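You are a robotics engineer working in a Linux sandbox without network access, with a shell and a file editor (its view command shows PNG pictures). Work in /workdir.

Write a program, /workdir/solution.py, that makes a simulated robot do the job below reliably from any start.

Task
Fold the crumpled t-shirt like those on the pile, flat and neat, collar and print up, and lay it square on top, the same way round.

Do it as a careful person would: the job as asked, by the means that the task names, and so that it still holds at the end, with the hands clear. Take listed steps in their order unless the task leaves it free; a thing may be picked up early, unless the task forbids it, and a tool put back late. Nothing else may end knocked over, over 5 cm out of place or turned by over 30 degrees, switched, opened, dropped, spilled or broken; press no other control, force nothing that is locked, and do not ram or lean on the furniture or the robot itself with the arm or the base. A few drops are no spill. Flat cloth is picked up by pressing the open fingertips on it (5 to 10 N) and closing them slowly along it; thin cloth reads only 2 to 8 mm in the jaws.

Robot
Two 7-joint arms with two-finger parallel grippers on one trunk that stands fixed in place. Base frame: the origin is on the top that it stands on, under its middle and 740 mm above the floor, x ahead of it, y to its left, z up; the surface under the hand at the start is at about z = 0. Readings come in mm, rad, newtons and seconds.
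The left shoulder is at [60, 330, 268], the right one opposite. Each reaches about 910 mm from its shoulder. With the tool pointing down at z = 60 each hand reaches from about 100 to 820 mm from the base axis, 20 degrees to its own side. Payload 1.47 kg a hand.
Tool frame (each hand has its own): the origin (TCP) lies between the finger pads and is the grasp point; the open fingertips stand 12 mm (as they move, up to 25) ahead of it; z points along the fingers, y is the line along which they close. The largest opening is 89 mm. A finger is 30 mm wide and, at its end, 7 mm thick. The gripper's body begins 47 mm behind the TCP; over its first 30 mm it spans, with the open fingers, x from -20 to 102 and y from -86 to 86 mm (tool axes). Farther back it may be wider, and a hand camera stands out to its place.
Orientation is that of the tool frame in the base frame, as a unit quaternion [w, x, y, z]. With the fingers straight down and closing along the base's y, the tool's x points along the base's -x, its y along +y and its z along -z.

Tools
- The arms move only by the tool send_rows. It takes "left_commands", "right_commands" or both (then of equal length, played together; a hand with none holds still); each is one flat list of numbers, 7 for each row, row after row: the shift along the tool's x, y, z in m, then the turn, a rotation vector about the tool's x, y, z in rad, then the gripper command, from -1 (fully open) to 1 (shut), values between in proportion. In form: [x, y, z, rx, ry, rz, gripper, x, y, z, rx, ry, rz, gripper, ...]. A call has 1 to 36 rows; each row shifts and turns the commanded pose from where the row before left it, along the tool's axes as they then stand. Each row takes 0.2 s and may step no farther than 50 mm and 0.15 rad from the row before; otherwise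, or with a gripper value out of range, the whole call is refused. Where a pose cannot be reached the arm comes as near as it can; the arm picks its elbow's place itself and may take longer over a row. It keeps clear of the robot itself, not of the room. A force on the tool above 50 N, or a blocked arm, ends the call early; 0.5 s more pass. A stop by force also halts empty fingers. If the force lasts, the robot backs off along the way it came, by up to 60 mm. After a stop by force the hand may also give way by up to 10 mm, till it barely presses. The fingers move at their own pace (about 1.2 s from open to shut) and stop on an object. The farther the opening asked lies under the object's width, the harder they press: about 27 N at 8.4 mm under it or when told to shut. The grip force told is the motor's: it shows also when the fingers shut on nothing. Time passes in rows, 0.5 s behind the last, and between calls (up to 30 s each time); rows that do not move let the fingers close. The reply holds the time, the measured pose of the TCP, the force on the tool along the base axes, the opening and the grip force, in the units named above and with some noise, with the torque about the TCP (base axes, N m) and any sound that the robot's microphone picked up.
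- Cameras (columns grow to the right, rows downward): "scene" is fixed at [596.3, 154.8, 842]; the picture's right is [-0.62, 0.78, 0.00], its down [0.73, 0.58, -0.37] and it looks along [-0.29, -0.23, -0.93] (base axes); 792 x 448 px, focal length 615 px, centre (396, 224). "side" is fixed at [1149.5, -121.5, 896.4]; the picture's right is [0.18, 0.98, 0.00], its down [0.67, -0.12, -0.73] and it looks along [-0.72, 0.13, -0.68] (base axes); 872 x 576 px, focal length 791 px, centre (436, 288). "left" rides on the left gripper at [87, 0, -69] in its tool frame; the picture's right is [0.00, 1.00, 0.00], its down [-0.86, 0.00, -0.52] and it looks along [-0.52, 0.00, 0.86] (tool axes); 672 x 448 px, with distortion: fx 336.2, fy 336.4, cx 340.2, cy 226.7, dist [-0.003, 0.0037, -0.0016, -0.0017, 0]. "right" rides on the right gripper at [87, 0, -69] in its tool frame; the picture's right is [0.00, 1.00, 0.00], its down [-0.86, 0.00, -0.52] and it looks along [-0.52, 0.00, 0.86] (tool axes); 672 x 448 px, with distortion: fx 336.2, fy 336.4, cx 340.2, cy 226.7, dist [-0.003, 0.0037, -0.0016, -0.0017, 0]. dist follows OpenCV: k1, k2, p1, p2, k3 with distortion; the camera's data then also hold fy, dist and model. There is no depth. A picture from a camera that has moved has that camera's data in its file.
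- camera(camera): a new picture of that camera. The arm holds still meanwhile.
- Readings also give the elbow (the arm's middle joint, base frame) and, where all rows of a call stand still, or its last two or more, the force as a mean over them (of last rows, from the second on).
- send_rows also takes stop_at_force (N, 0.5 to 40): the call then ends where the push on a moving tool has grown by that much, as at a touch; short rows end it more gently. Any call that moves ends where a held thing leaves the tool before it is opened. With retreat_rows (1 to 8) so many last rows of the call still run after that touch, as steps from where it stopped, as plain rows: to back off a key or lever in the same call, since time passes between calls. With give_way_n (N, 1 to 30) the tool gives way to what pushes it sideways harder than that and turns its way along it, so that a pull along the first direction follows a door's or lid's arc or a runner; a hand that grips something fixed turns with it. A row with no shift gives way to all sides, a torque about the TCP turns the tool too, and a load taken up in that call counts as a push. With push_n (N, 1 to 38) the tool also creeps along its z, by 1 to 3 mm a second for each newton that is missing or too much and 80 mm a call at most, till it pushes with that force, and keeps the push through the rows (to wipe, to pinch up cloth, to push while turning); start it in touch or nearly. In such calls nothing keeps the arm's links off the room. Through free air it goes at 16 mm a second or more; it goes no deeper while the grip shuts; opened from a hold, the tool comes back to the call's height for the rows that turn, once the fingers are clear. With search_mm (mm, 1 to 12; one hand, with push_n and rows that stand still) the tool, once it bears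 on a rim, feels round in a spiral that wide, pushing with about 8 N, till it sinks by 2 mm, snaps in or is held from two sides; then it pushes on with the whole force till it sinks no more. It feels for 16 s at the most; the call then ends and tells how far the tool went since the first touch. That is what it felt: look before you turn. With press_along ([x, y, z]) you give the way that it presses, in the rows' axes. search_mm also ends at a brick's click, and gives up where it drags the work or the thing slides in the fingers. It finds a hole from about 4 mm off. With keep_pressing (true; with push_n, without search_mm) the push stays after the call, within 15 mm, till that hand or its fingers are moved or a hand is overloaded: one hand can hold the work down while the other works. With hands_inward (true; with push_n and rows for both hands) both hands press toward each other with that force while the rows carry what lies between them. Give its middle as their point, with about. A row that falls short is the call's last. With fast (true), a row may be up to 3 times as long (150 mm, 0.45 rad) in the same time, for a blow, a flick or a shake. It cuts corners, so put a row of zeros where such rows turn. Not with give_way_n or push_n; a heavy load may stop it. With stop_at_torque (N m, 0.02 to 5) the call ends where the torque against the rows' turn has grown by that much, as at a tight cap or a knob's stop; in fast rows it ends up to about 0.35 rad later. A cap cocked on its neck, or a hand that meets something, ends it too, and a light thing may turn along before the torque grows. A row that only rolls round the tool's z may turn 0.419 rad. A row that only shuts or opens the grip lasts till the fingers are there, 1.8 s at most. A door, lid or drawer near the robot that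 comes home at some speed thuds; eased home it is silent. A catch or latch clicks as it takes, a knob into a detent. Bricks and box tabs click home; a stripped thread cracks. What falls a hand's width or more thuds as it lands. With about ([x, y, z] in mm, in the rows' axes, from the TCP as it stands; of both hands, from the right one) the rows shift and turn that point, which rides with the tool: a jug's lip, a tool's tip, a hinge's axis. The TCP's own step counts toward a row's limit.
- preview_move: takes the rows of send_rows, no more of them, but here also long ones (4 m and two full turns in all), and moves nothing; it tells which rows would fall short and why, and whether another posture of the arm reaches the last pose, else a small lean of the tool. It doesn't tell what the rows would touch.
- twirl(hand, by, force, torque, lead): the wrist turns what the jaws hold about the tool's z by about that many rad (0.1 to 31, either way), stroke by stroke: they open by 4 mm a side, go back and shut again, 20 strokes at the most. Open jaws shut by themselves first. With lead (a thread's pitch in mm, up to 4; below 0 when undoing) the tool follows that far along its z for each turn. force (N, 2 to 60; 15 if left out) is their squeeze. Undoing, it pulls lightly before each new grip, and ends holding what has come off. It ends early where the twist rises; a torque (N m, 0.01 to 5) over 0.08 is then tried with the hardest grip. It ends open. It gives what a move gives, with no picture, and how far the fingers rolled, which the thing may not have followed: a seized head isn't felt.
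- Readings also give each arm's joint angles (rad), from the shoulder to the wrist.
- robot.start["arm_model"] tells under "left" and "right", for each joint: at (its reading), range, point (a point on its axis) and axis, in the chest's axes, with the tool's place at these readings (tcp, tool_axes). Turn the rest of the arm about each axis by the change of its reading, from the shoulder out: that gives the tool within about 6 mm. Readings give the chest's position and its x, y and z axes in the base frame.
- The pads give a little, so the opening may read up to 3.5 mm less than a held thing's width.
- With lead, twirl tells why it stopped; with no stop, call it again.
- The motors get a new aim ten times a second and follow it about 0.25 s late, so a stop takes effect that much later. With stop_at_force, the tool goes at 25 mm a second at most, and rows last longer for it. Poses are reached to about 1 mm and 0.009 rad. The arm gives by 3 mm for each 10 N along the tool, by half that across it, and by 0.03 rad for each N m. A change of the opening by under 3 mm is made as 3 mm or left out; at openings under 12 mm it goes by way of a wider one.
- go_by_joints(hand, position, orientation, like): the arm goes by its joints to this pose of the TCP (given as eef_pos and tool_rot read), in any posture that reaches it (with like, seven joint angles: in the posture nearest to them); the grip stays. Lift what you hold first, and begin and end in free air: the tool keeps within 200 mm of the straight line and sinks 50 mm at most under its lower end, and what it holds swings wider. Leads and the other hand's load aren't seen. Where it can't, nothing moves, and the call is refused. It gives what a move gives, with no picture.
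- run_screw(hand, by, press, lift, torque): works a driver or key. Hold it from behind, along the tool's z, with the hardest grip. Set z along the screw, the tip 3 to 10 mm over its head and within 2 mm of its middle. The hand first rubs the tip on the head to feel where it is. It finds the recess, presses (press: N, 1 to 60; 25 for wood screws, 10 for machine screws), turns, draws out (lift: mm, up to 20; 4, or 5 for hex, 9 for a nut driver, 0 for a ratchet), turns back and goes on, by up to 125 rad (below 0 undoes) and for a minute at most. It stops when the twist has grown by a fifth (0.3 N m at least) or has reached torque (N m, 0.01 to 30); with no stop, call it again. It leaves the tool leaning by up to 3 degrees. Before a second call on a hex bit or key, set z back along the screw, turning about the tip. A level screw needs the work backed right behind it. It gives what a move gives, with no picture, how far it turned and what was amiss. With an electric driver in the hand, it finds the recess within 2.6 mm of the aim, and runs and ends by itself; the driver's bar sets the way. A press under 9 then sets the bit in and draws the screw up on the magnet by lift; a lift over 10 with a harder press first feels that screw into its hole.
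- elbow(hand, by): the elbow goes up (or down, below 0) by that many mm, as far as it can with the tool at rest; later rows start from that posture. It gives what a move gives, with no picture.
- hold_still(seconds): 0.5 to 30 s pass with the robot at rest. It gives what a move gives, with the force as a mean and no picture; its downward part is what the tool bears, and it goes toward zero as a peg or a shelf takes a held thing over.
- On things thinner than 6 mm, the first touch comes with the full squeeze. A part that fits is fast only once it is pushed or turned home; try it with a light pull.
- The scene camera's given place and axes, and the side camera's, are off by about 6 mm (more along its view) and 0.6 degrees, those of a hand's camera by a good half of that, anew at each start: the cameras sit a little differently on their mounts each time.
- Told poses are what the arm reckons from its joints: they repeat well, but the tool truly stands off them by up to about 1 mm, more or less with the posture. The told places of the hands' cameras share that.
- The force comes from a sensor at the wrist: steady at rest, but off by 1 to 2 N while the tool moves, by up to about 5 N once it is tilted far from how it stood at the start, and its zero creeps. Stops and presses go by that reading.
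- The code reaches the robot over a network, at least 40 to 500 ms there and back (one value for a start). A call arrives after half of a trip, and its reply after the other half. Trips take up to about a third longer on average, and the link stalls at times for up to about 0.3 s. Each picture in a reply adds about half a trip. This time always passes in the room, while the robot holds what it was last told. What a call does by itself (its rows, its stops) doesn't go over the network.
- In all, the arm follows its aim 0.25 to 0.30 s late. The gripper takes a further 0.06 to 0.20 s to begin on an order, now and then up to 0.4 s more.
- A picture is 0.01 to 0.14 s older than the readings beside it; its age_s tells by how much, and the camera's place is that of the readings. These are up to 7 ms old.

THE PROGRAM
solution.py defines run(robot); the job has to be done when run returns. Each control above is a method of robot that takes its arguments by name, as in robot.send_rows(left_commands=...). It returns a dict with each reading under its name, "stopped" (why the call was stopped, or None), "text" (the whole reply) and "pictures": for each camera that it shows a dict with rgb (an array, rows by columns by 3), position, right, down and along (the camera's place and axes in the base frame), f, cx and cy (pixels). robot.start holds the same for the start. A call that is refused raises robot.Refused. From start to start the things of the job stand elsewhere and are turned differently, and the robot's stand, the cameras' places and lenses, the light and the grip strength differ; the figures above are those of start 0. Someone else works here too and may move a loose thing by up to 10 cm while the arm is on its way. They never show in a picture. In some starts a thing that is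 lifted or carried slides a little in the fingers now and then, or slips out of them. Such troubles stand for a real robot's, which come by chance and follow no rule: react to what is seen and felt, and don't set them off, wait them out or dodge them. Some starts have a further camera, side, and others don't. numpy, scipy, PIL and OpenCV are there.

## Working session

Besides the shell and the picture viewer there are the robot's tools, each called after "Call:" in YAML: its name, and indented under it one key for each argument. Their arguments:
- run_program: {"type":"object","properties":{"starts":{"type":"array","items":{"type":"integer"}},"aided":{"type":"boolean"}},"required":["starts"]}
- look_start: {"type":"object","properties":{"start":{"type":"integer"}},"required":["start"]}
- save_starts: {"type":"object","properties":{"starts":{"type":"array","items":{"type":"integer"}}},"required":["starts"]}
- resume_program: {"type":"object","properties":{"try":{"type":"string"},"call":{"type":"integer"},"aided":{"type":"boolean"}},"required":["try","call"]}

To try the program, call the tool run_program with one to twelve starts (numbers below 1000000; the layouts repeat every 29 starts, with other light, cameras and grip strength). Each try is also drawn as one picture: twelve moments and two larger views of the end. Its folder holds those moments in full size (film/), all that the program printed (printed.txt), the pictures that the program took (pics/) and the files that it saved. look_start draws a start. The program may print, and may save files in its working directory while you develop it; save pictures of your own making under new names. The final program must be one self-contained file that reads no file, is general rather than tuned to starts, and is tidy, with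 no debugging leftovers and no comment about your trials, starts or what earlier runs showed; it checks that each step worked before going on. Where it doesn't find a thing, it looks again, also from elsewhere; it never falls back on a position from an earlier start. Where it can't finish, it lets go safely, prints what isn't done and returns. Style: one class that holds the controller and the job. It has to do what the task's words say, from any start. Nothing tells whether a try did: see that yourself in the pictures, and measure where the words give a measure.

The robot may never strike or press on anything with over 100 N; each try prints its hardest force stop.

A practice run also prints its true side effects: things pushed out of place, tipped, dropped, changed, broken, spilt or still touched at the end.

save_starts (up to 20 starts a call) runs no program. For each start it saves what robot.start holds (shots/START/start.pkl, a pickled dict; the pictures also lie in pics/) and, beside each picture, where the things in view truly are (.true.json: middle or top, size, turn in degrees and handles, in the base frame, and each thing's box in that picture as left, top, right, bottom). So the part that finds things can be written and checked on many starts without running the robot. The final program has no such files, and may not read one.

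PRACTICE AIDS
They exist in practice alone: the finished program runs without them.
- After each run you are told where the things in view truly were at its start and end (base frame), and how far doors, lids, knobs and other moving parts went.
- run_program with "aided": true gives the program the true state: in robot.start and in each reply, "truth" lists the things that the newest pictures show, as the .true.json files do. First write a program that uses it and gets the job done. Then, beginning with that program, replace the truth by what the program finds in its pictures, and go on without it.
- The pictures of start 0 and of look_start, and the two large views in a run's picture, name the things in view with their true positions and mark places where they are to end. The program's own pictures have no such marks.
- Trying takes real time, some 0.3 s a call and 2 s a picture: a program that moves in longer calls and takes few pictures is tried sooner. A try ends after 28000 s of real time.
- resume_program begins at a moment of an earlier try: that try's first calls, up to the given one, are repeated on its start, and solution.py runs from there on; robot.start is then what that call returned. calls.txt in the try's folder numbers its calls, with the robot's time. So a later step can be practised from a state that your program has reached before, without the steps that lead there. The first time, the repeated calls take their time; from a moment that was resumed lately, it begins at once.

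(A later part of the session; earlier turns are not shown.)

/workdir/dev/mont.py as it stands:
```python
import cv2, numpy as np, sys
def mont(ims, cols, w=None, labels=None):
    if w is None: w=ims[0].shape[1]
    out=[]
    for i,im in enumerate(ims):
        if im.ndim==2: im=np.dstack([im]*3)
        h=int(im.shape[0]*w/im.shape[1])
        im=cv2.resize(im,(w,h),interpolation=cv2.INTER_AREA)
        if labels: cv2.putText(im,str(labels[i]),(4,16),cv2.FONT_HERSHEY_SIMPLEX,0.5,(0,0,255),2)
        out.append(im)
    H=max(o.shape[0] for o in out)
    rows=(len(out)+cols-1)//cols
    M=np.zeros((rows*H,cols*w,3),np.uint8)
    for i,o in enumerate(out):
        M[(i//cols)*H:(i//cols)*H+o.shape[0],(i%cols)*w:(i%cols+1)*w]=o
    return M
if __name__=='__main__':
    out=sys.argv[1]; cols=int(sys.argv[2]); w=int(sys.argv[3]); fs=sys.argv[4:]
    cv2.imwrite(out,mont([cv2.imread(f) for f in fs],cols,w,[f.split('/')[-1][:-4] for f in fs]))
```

View /tmp/c.png

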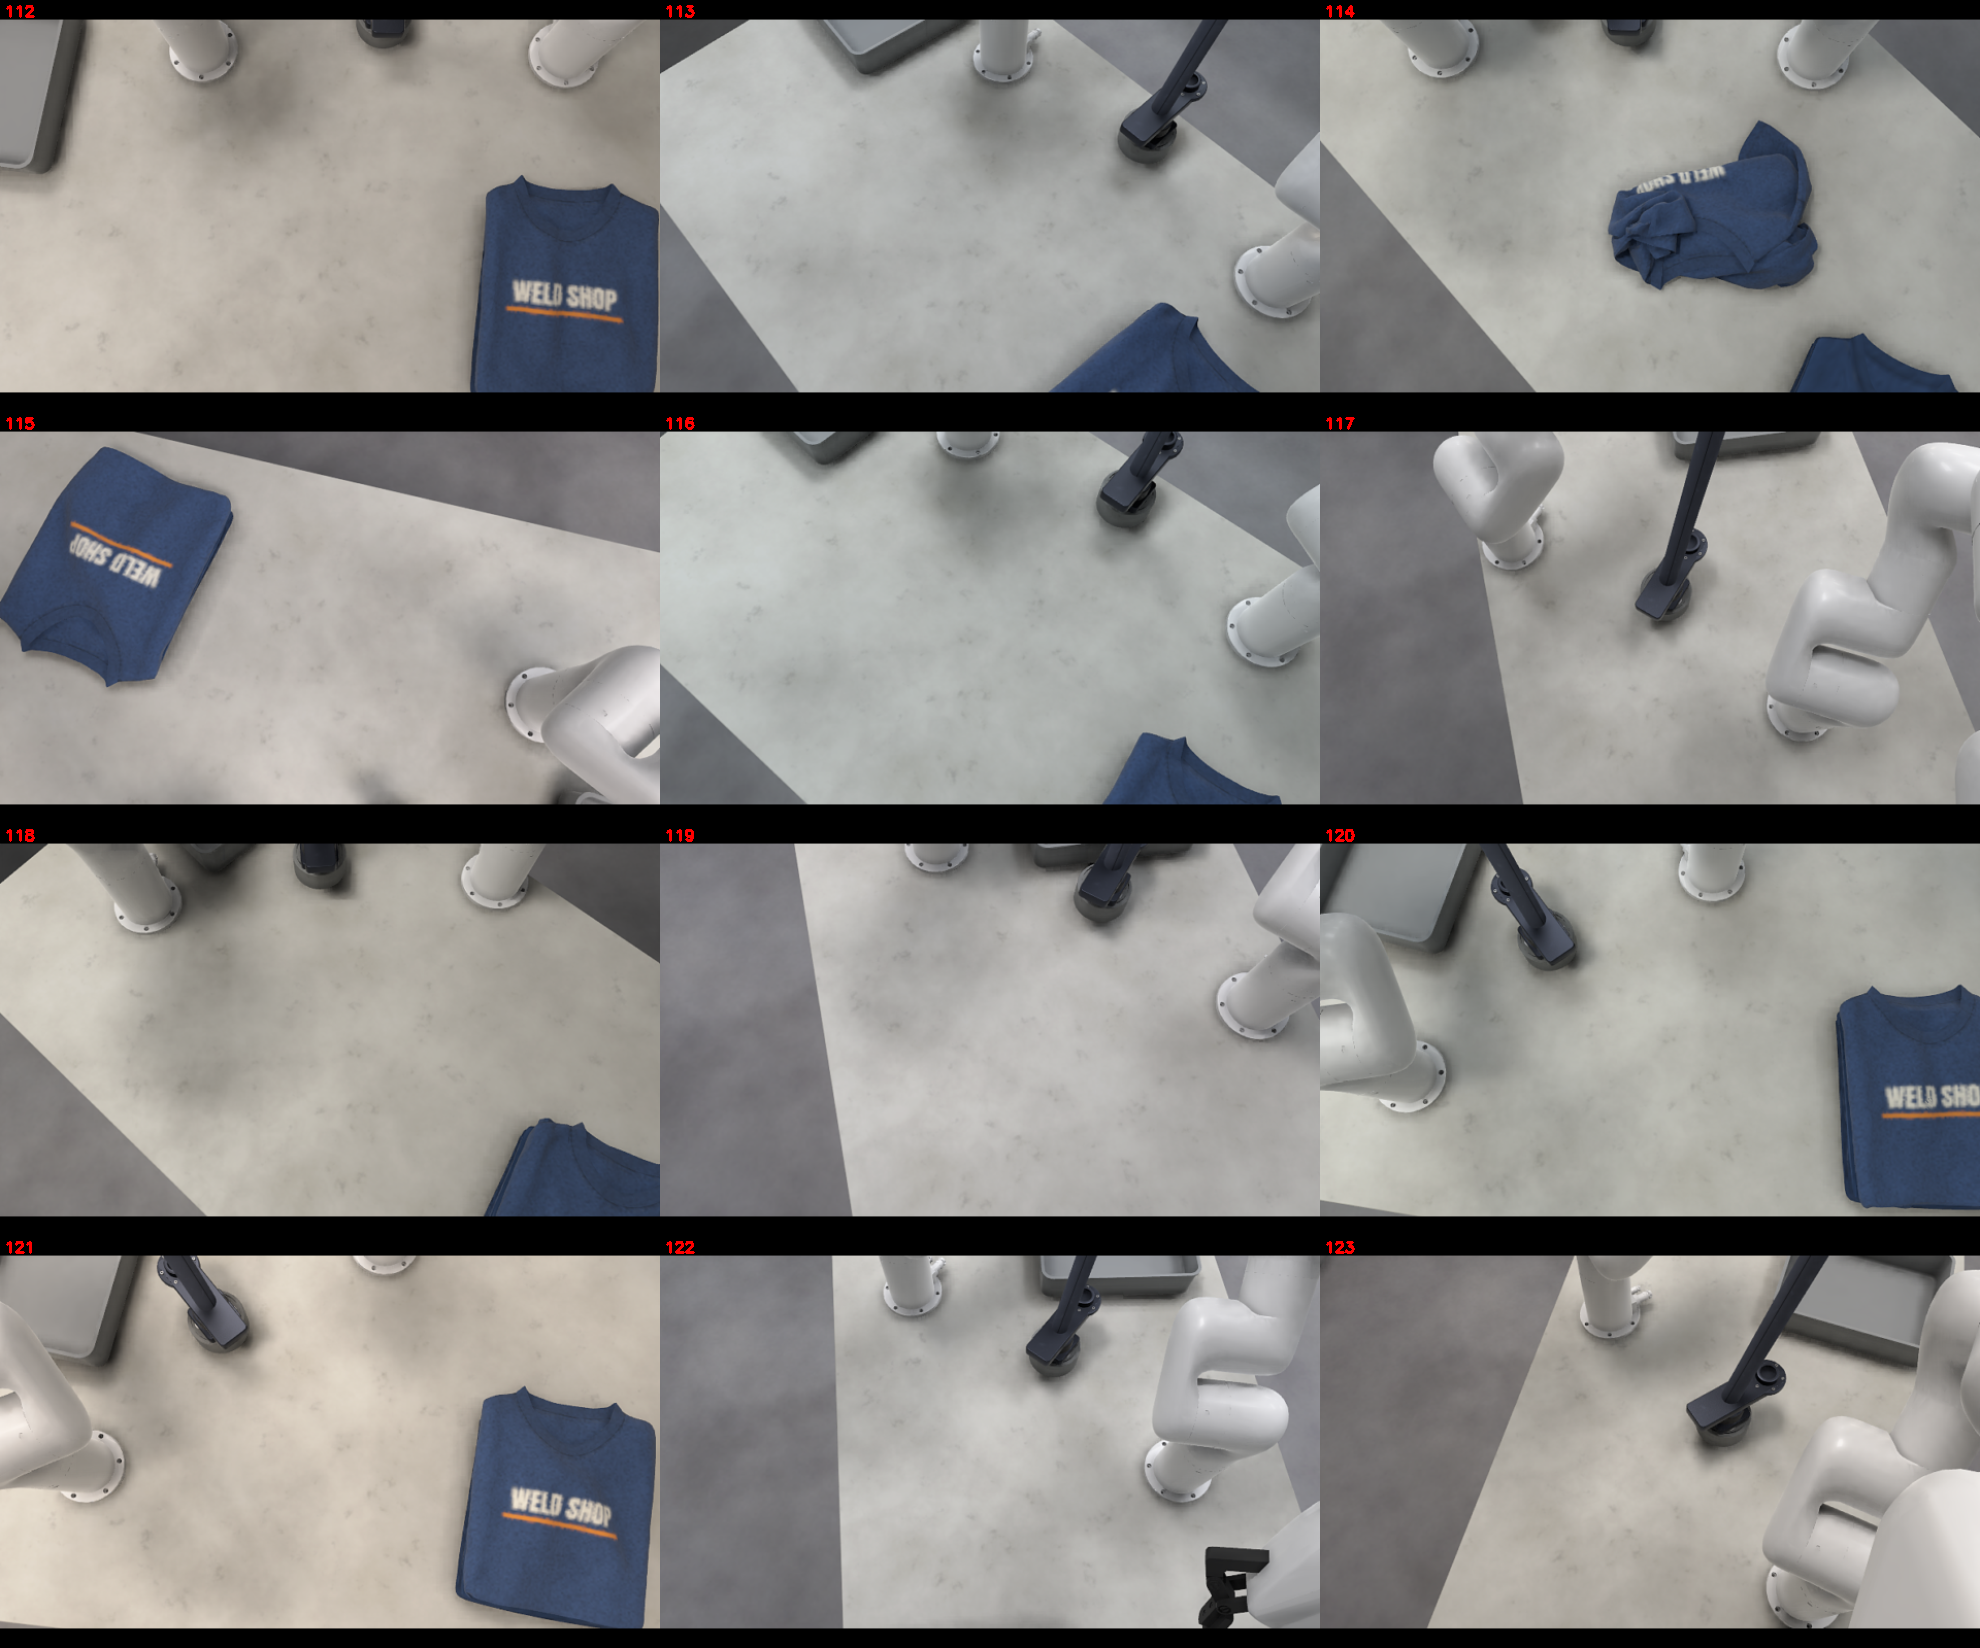

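View /tmp/b.png

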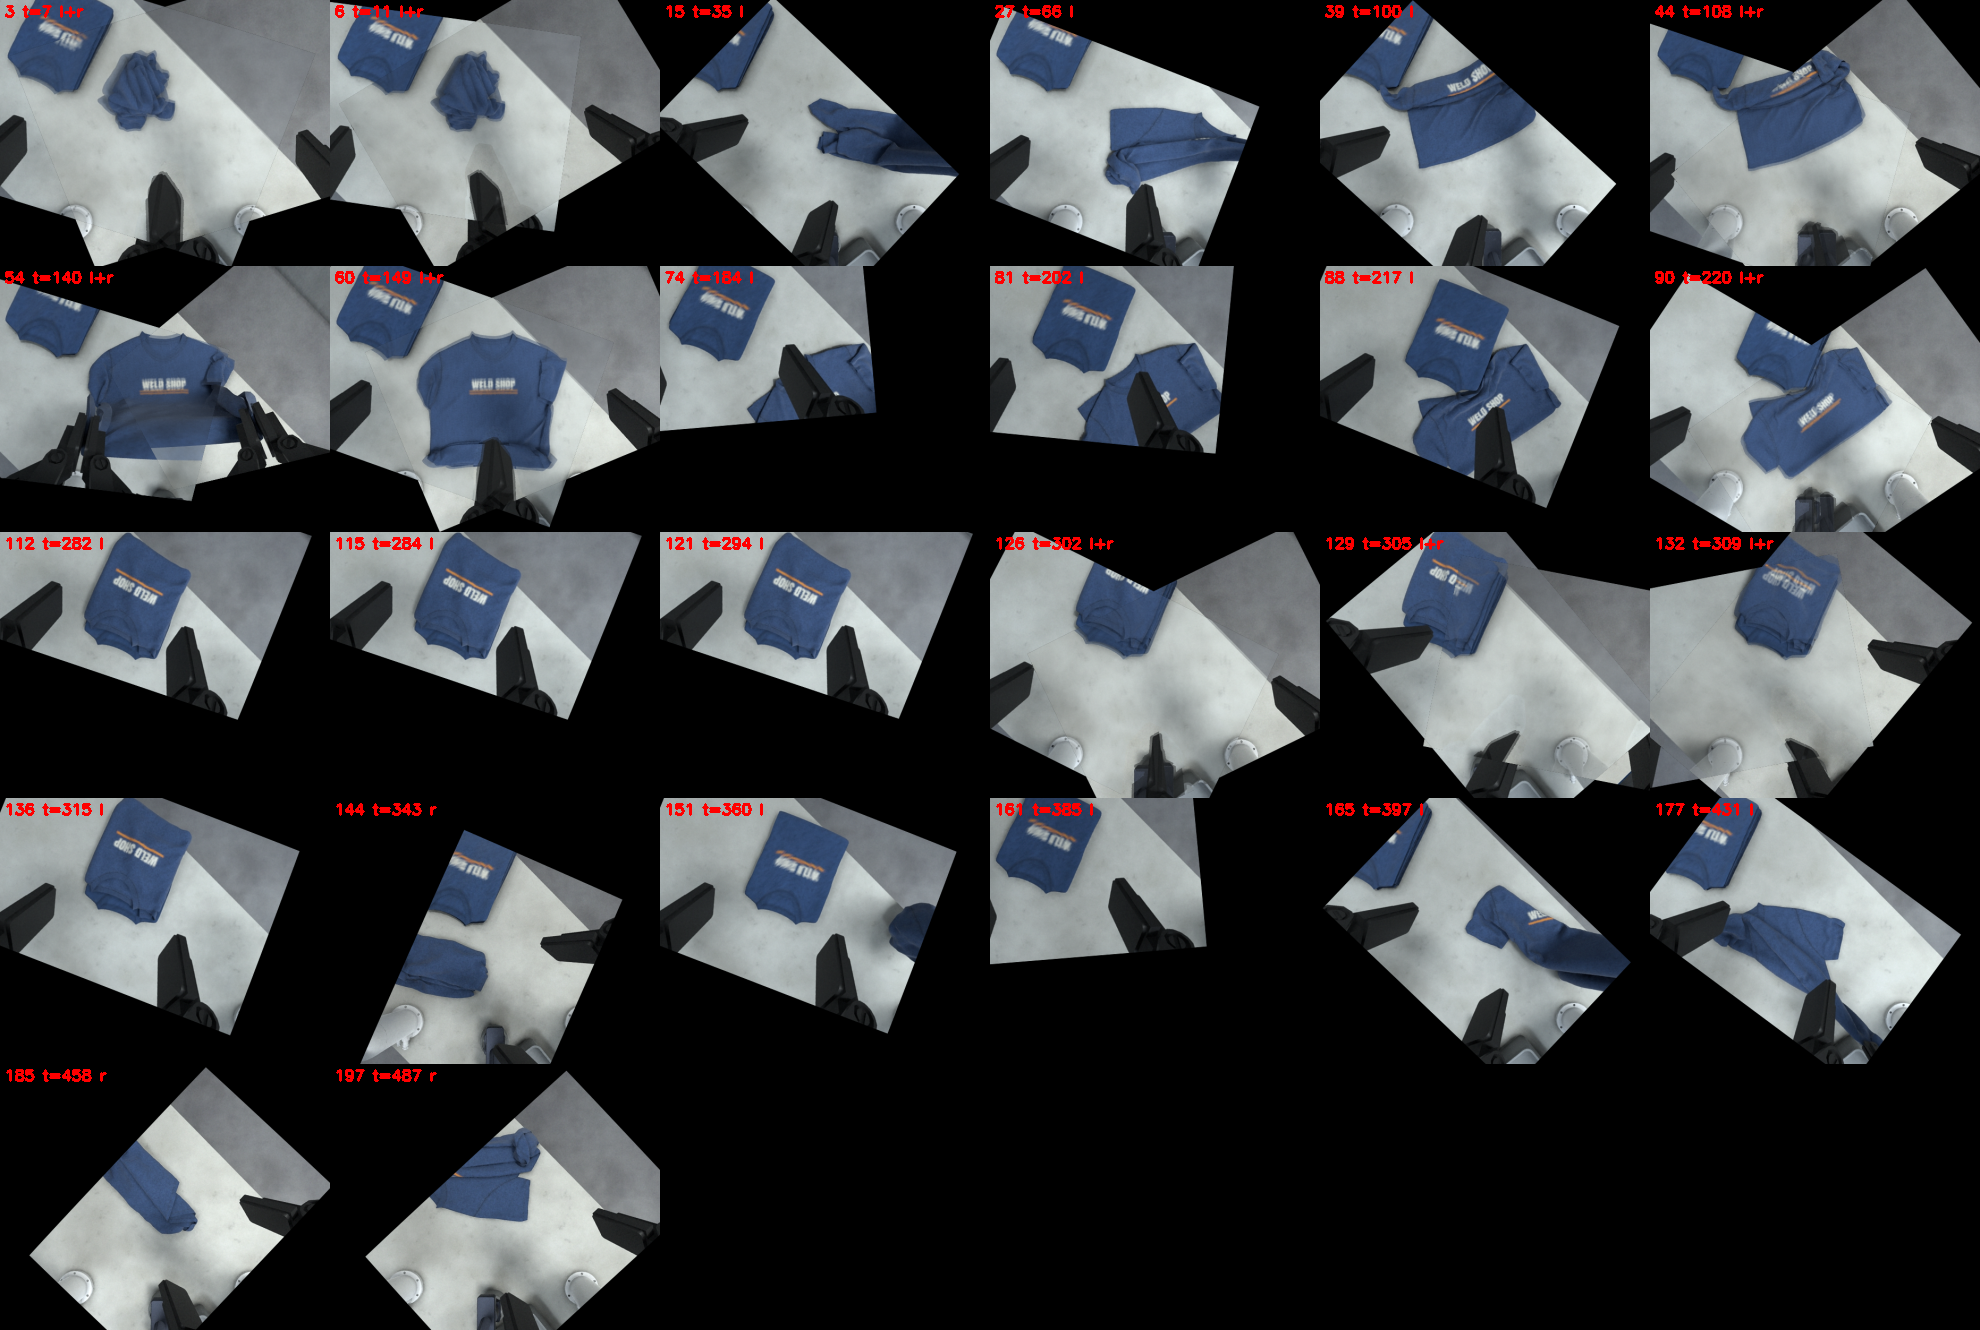

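```bash
cd /workdir; cat > /tmp/ends2.py <<'E'
import sys,glob,cv2
sys.path.insert(0,'/workdir/dev')
from mont import mont
ims=[];labs=[]
for s in range(112,124):
    d=f'runs/026_start{s}'
    f=sorted(glob.glob(d+'/pics/*_left.png')+glob.glob(d+'/pics/*_right.png'))[-1]
    calls=[l.split() for l in open(d+'/calls.txt') if l[0].isdigit()]
    k=max(i for i,c in enumerate(calls) if c[-1]=='camera')
    ims.append(cv2.imread(f)); labs.append(str(s)); print(f,'last picture t',calls[k][1],'end',calls[-1][1],'calls after',len(calls)-1-k)
cv2.imwrite('/tmp/d.png',mont(ims,3,660,labs))
E
python3 /tmp/ends2.py; grep -n "^PATIENCE\|open(\|imread\|truth\|np.load\|pickle" solution.py; cmp solution.py runs/026_start123/solution.py && echo "same as tried"
```

```text
runs/026_start112/pics/158_left.png last picture t 305.9 end 307.6 calls after 1
runs/026_start113/pics/144_left.png last picture t 268.9 end 270.6 calls after 1
runs/026_start114/pics/236_right.png last picture t 487.4 end 527.1 calls after 14
runs/026_start115/pics/129_left.png last picture t 261.8 end 264.9 calls after 1
runs/026_start116/pics/146_left.png last picture t 273.6 end 274.9 calls after 1
runs/026_start117/pics/181_left.png last picture t 377.4 end 378.9 calls after 1
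runs/026_start118/pics/164_left.png last picture t 321.1 end 323.2 calls after 1
runs/026_start119/pics/148_left.png last picture t 291.6 end 294.4 calls after 1
runs/026_start120/pics/150_left.png last picture t 281.9 end 283.7 calls after 1
runs/026_start121/pics/148_left.png last picture t 285.7 end 287.6 calls after 1
runs/026_start122/pics/154_left.png last picture t 298.2 end 300.2 calls after 1
runs/026_start123/pics/164_left.png last picture t 330.1 end 331.9 calls after 1
20:PATIENCE = 500.0        # seconds after which the shirt is not opened any more
same as tried
```

View /tmp/d.png

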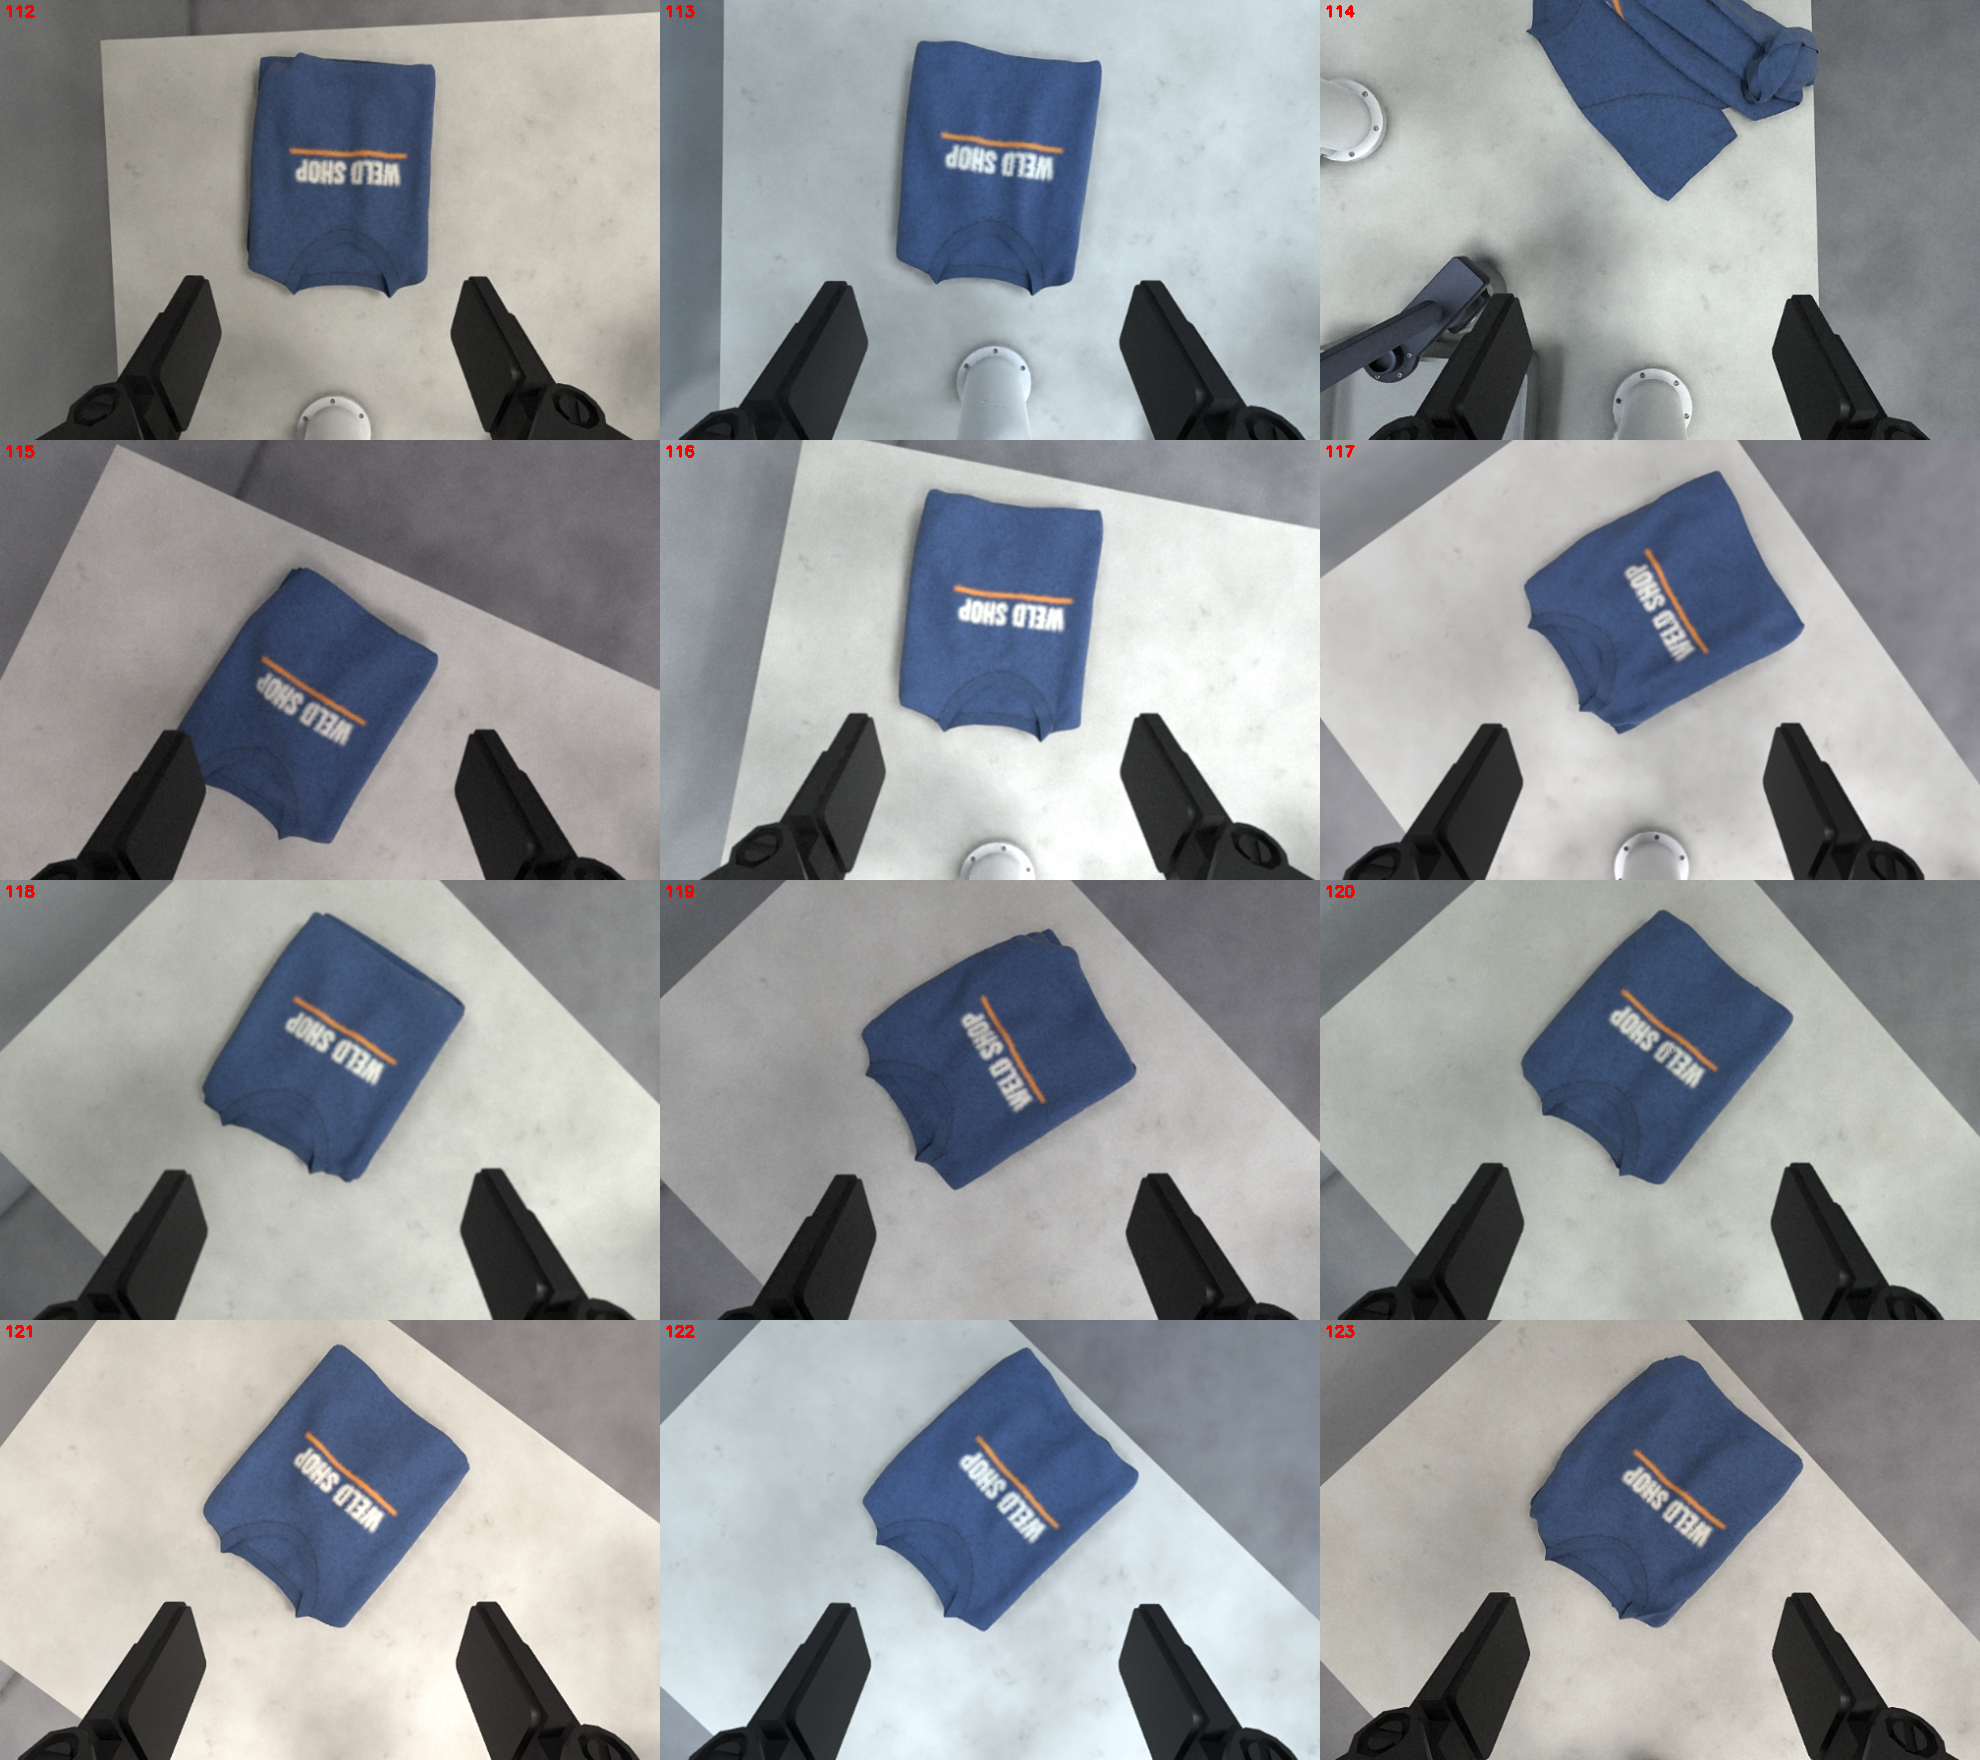

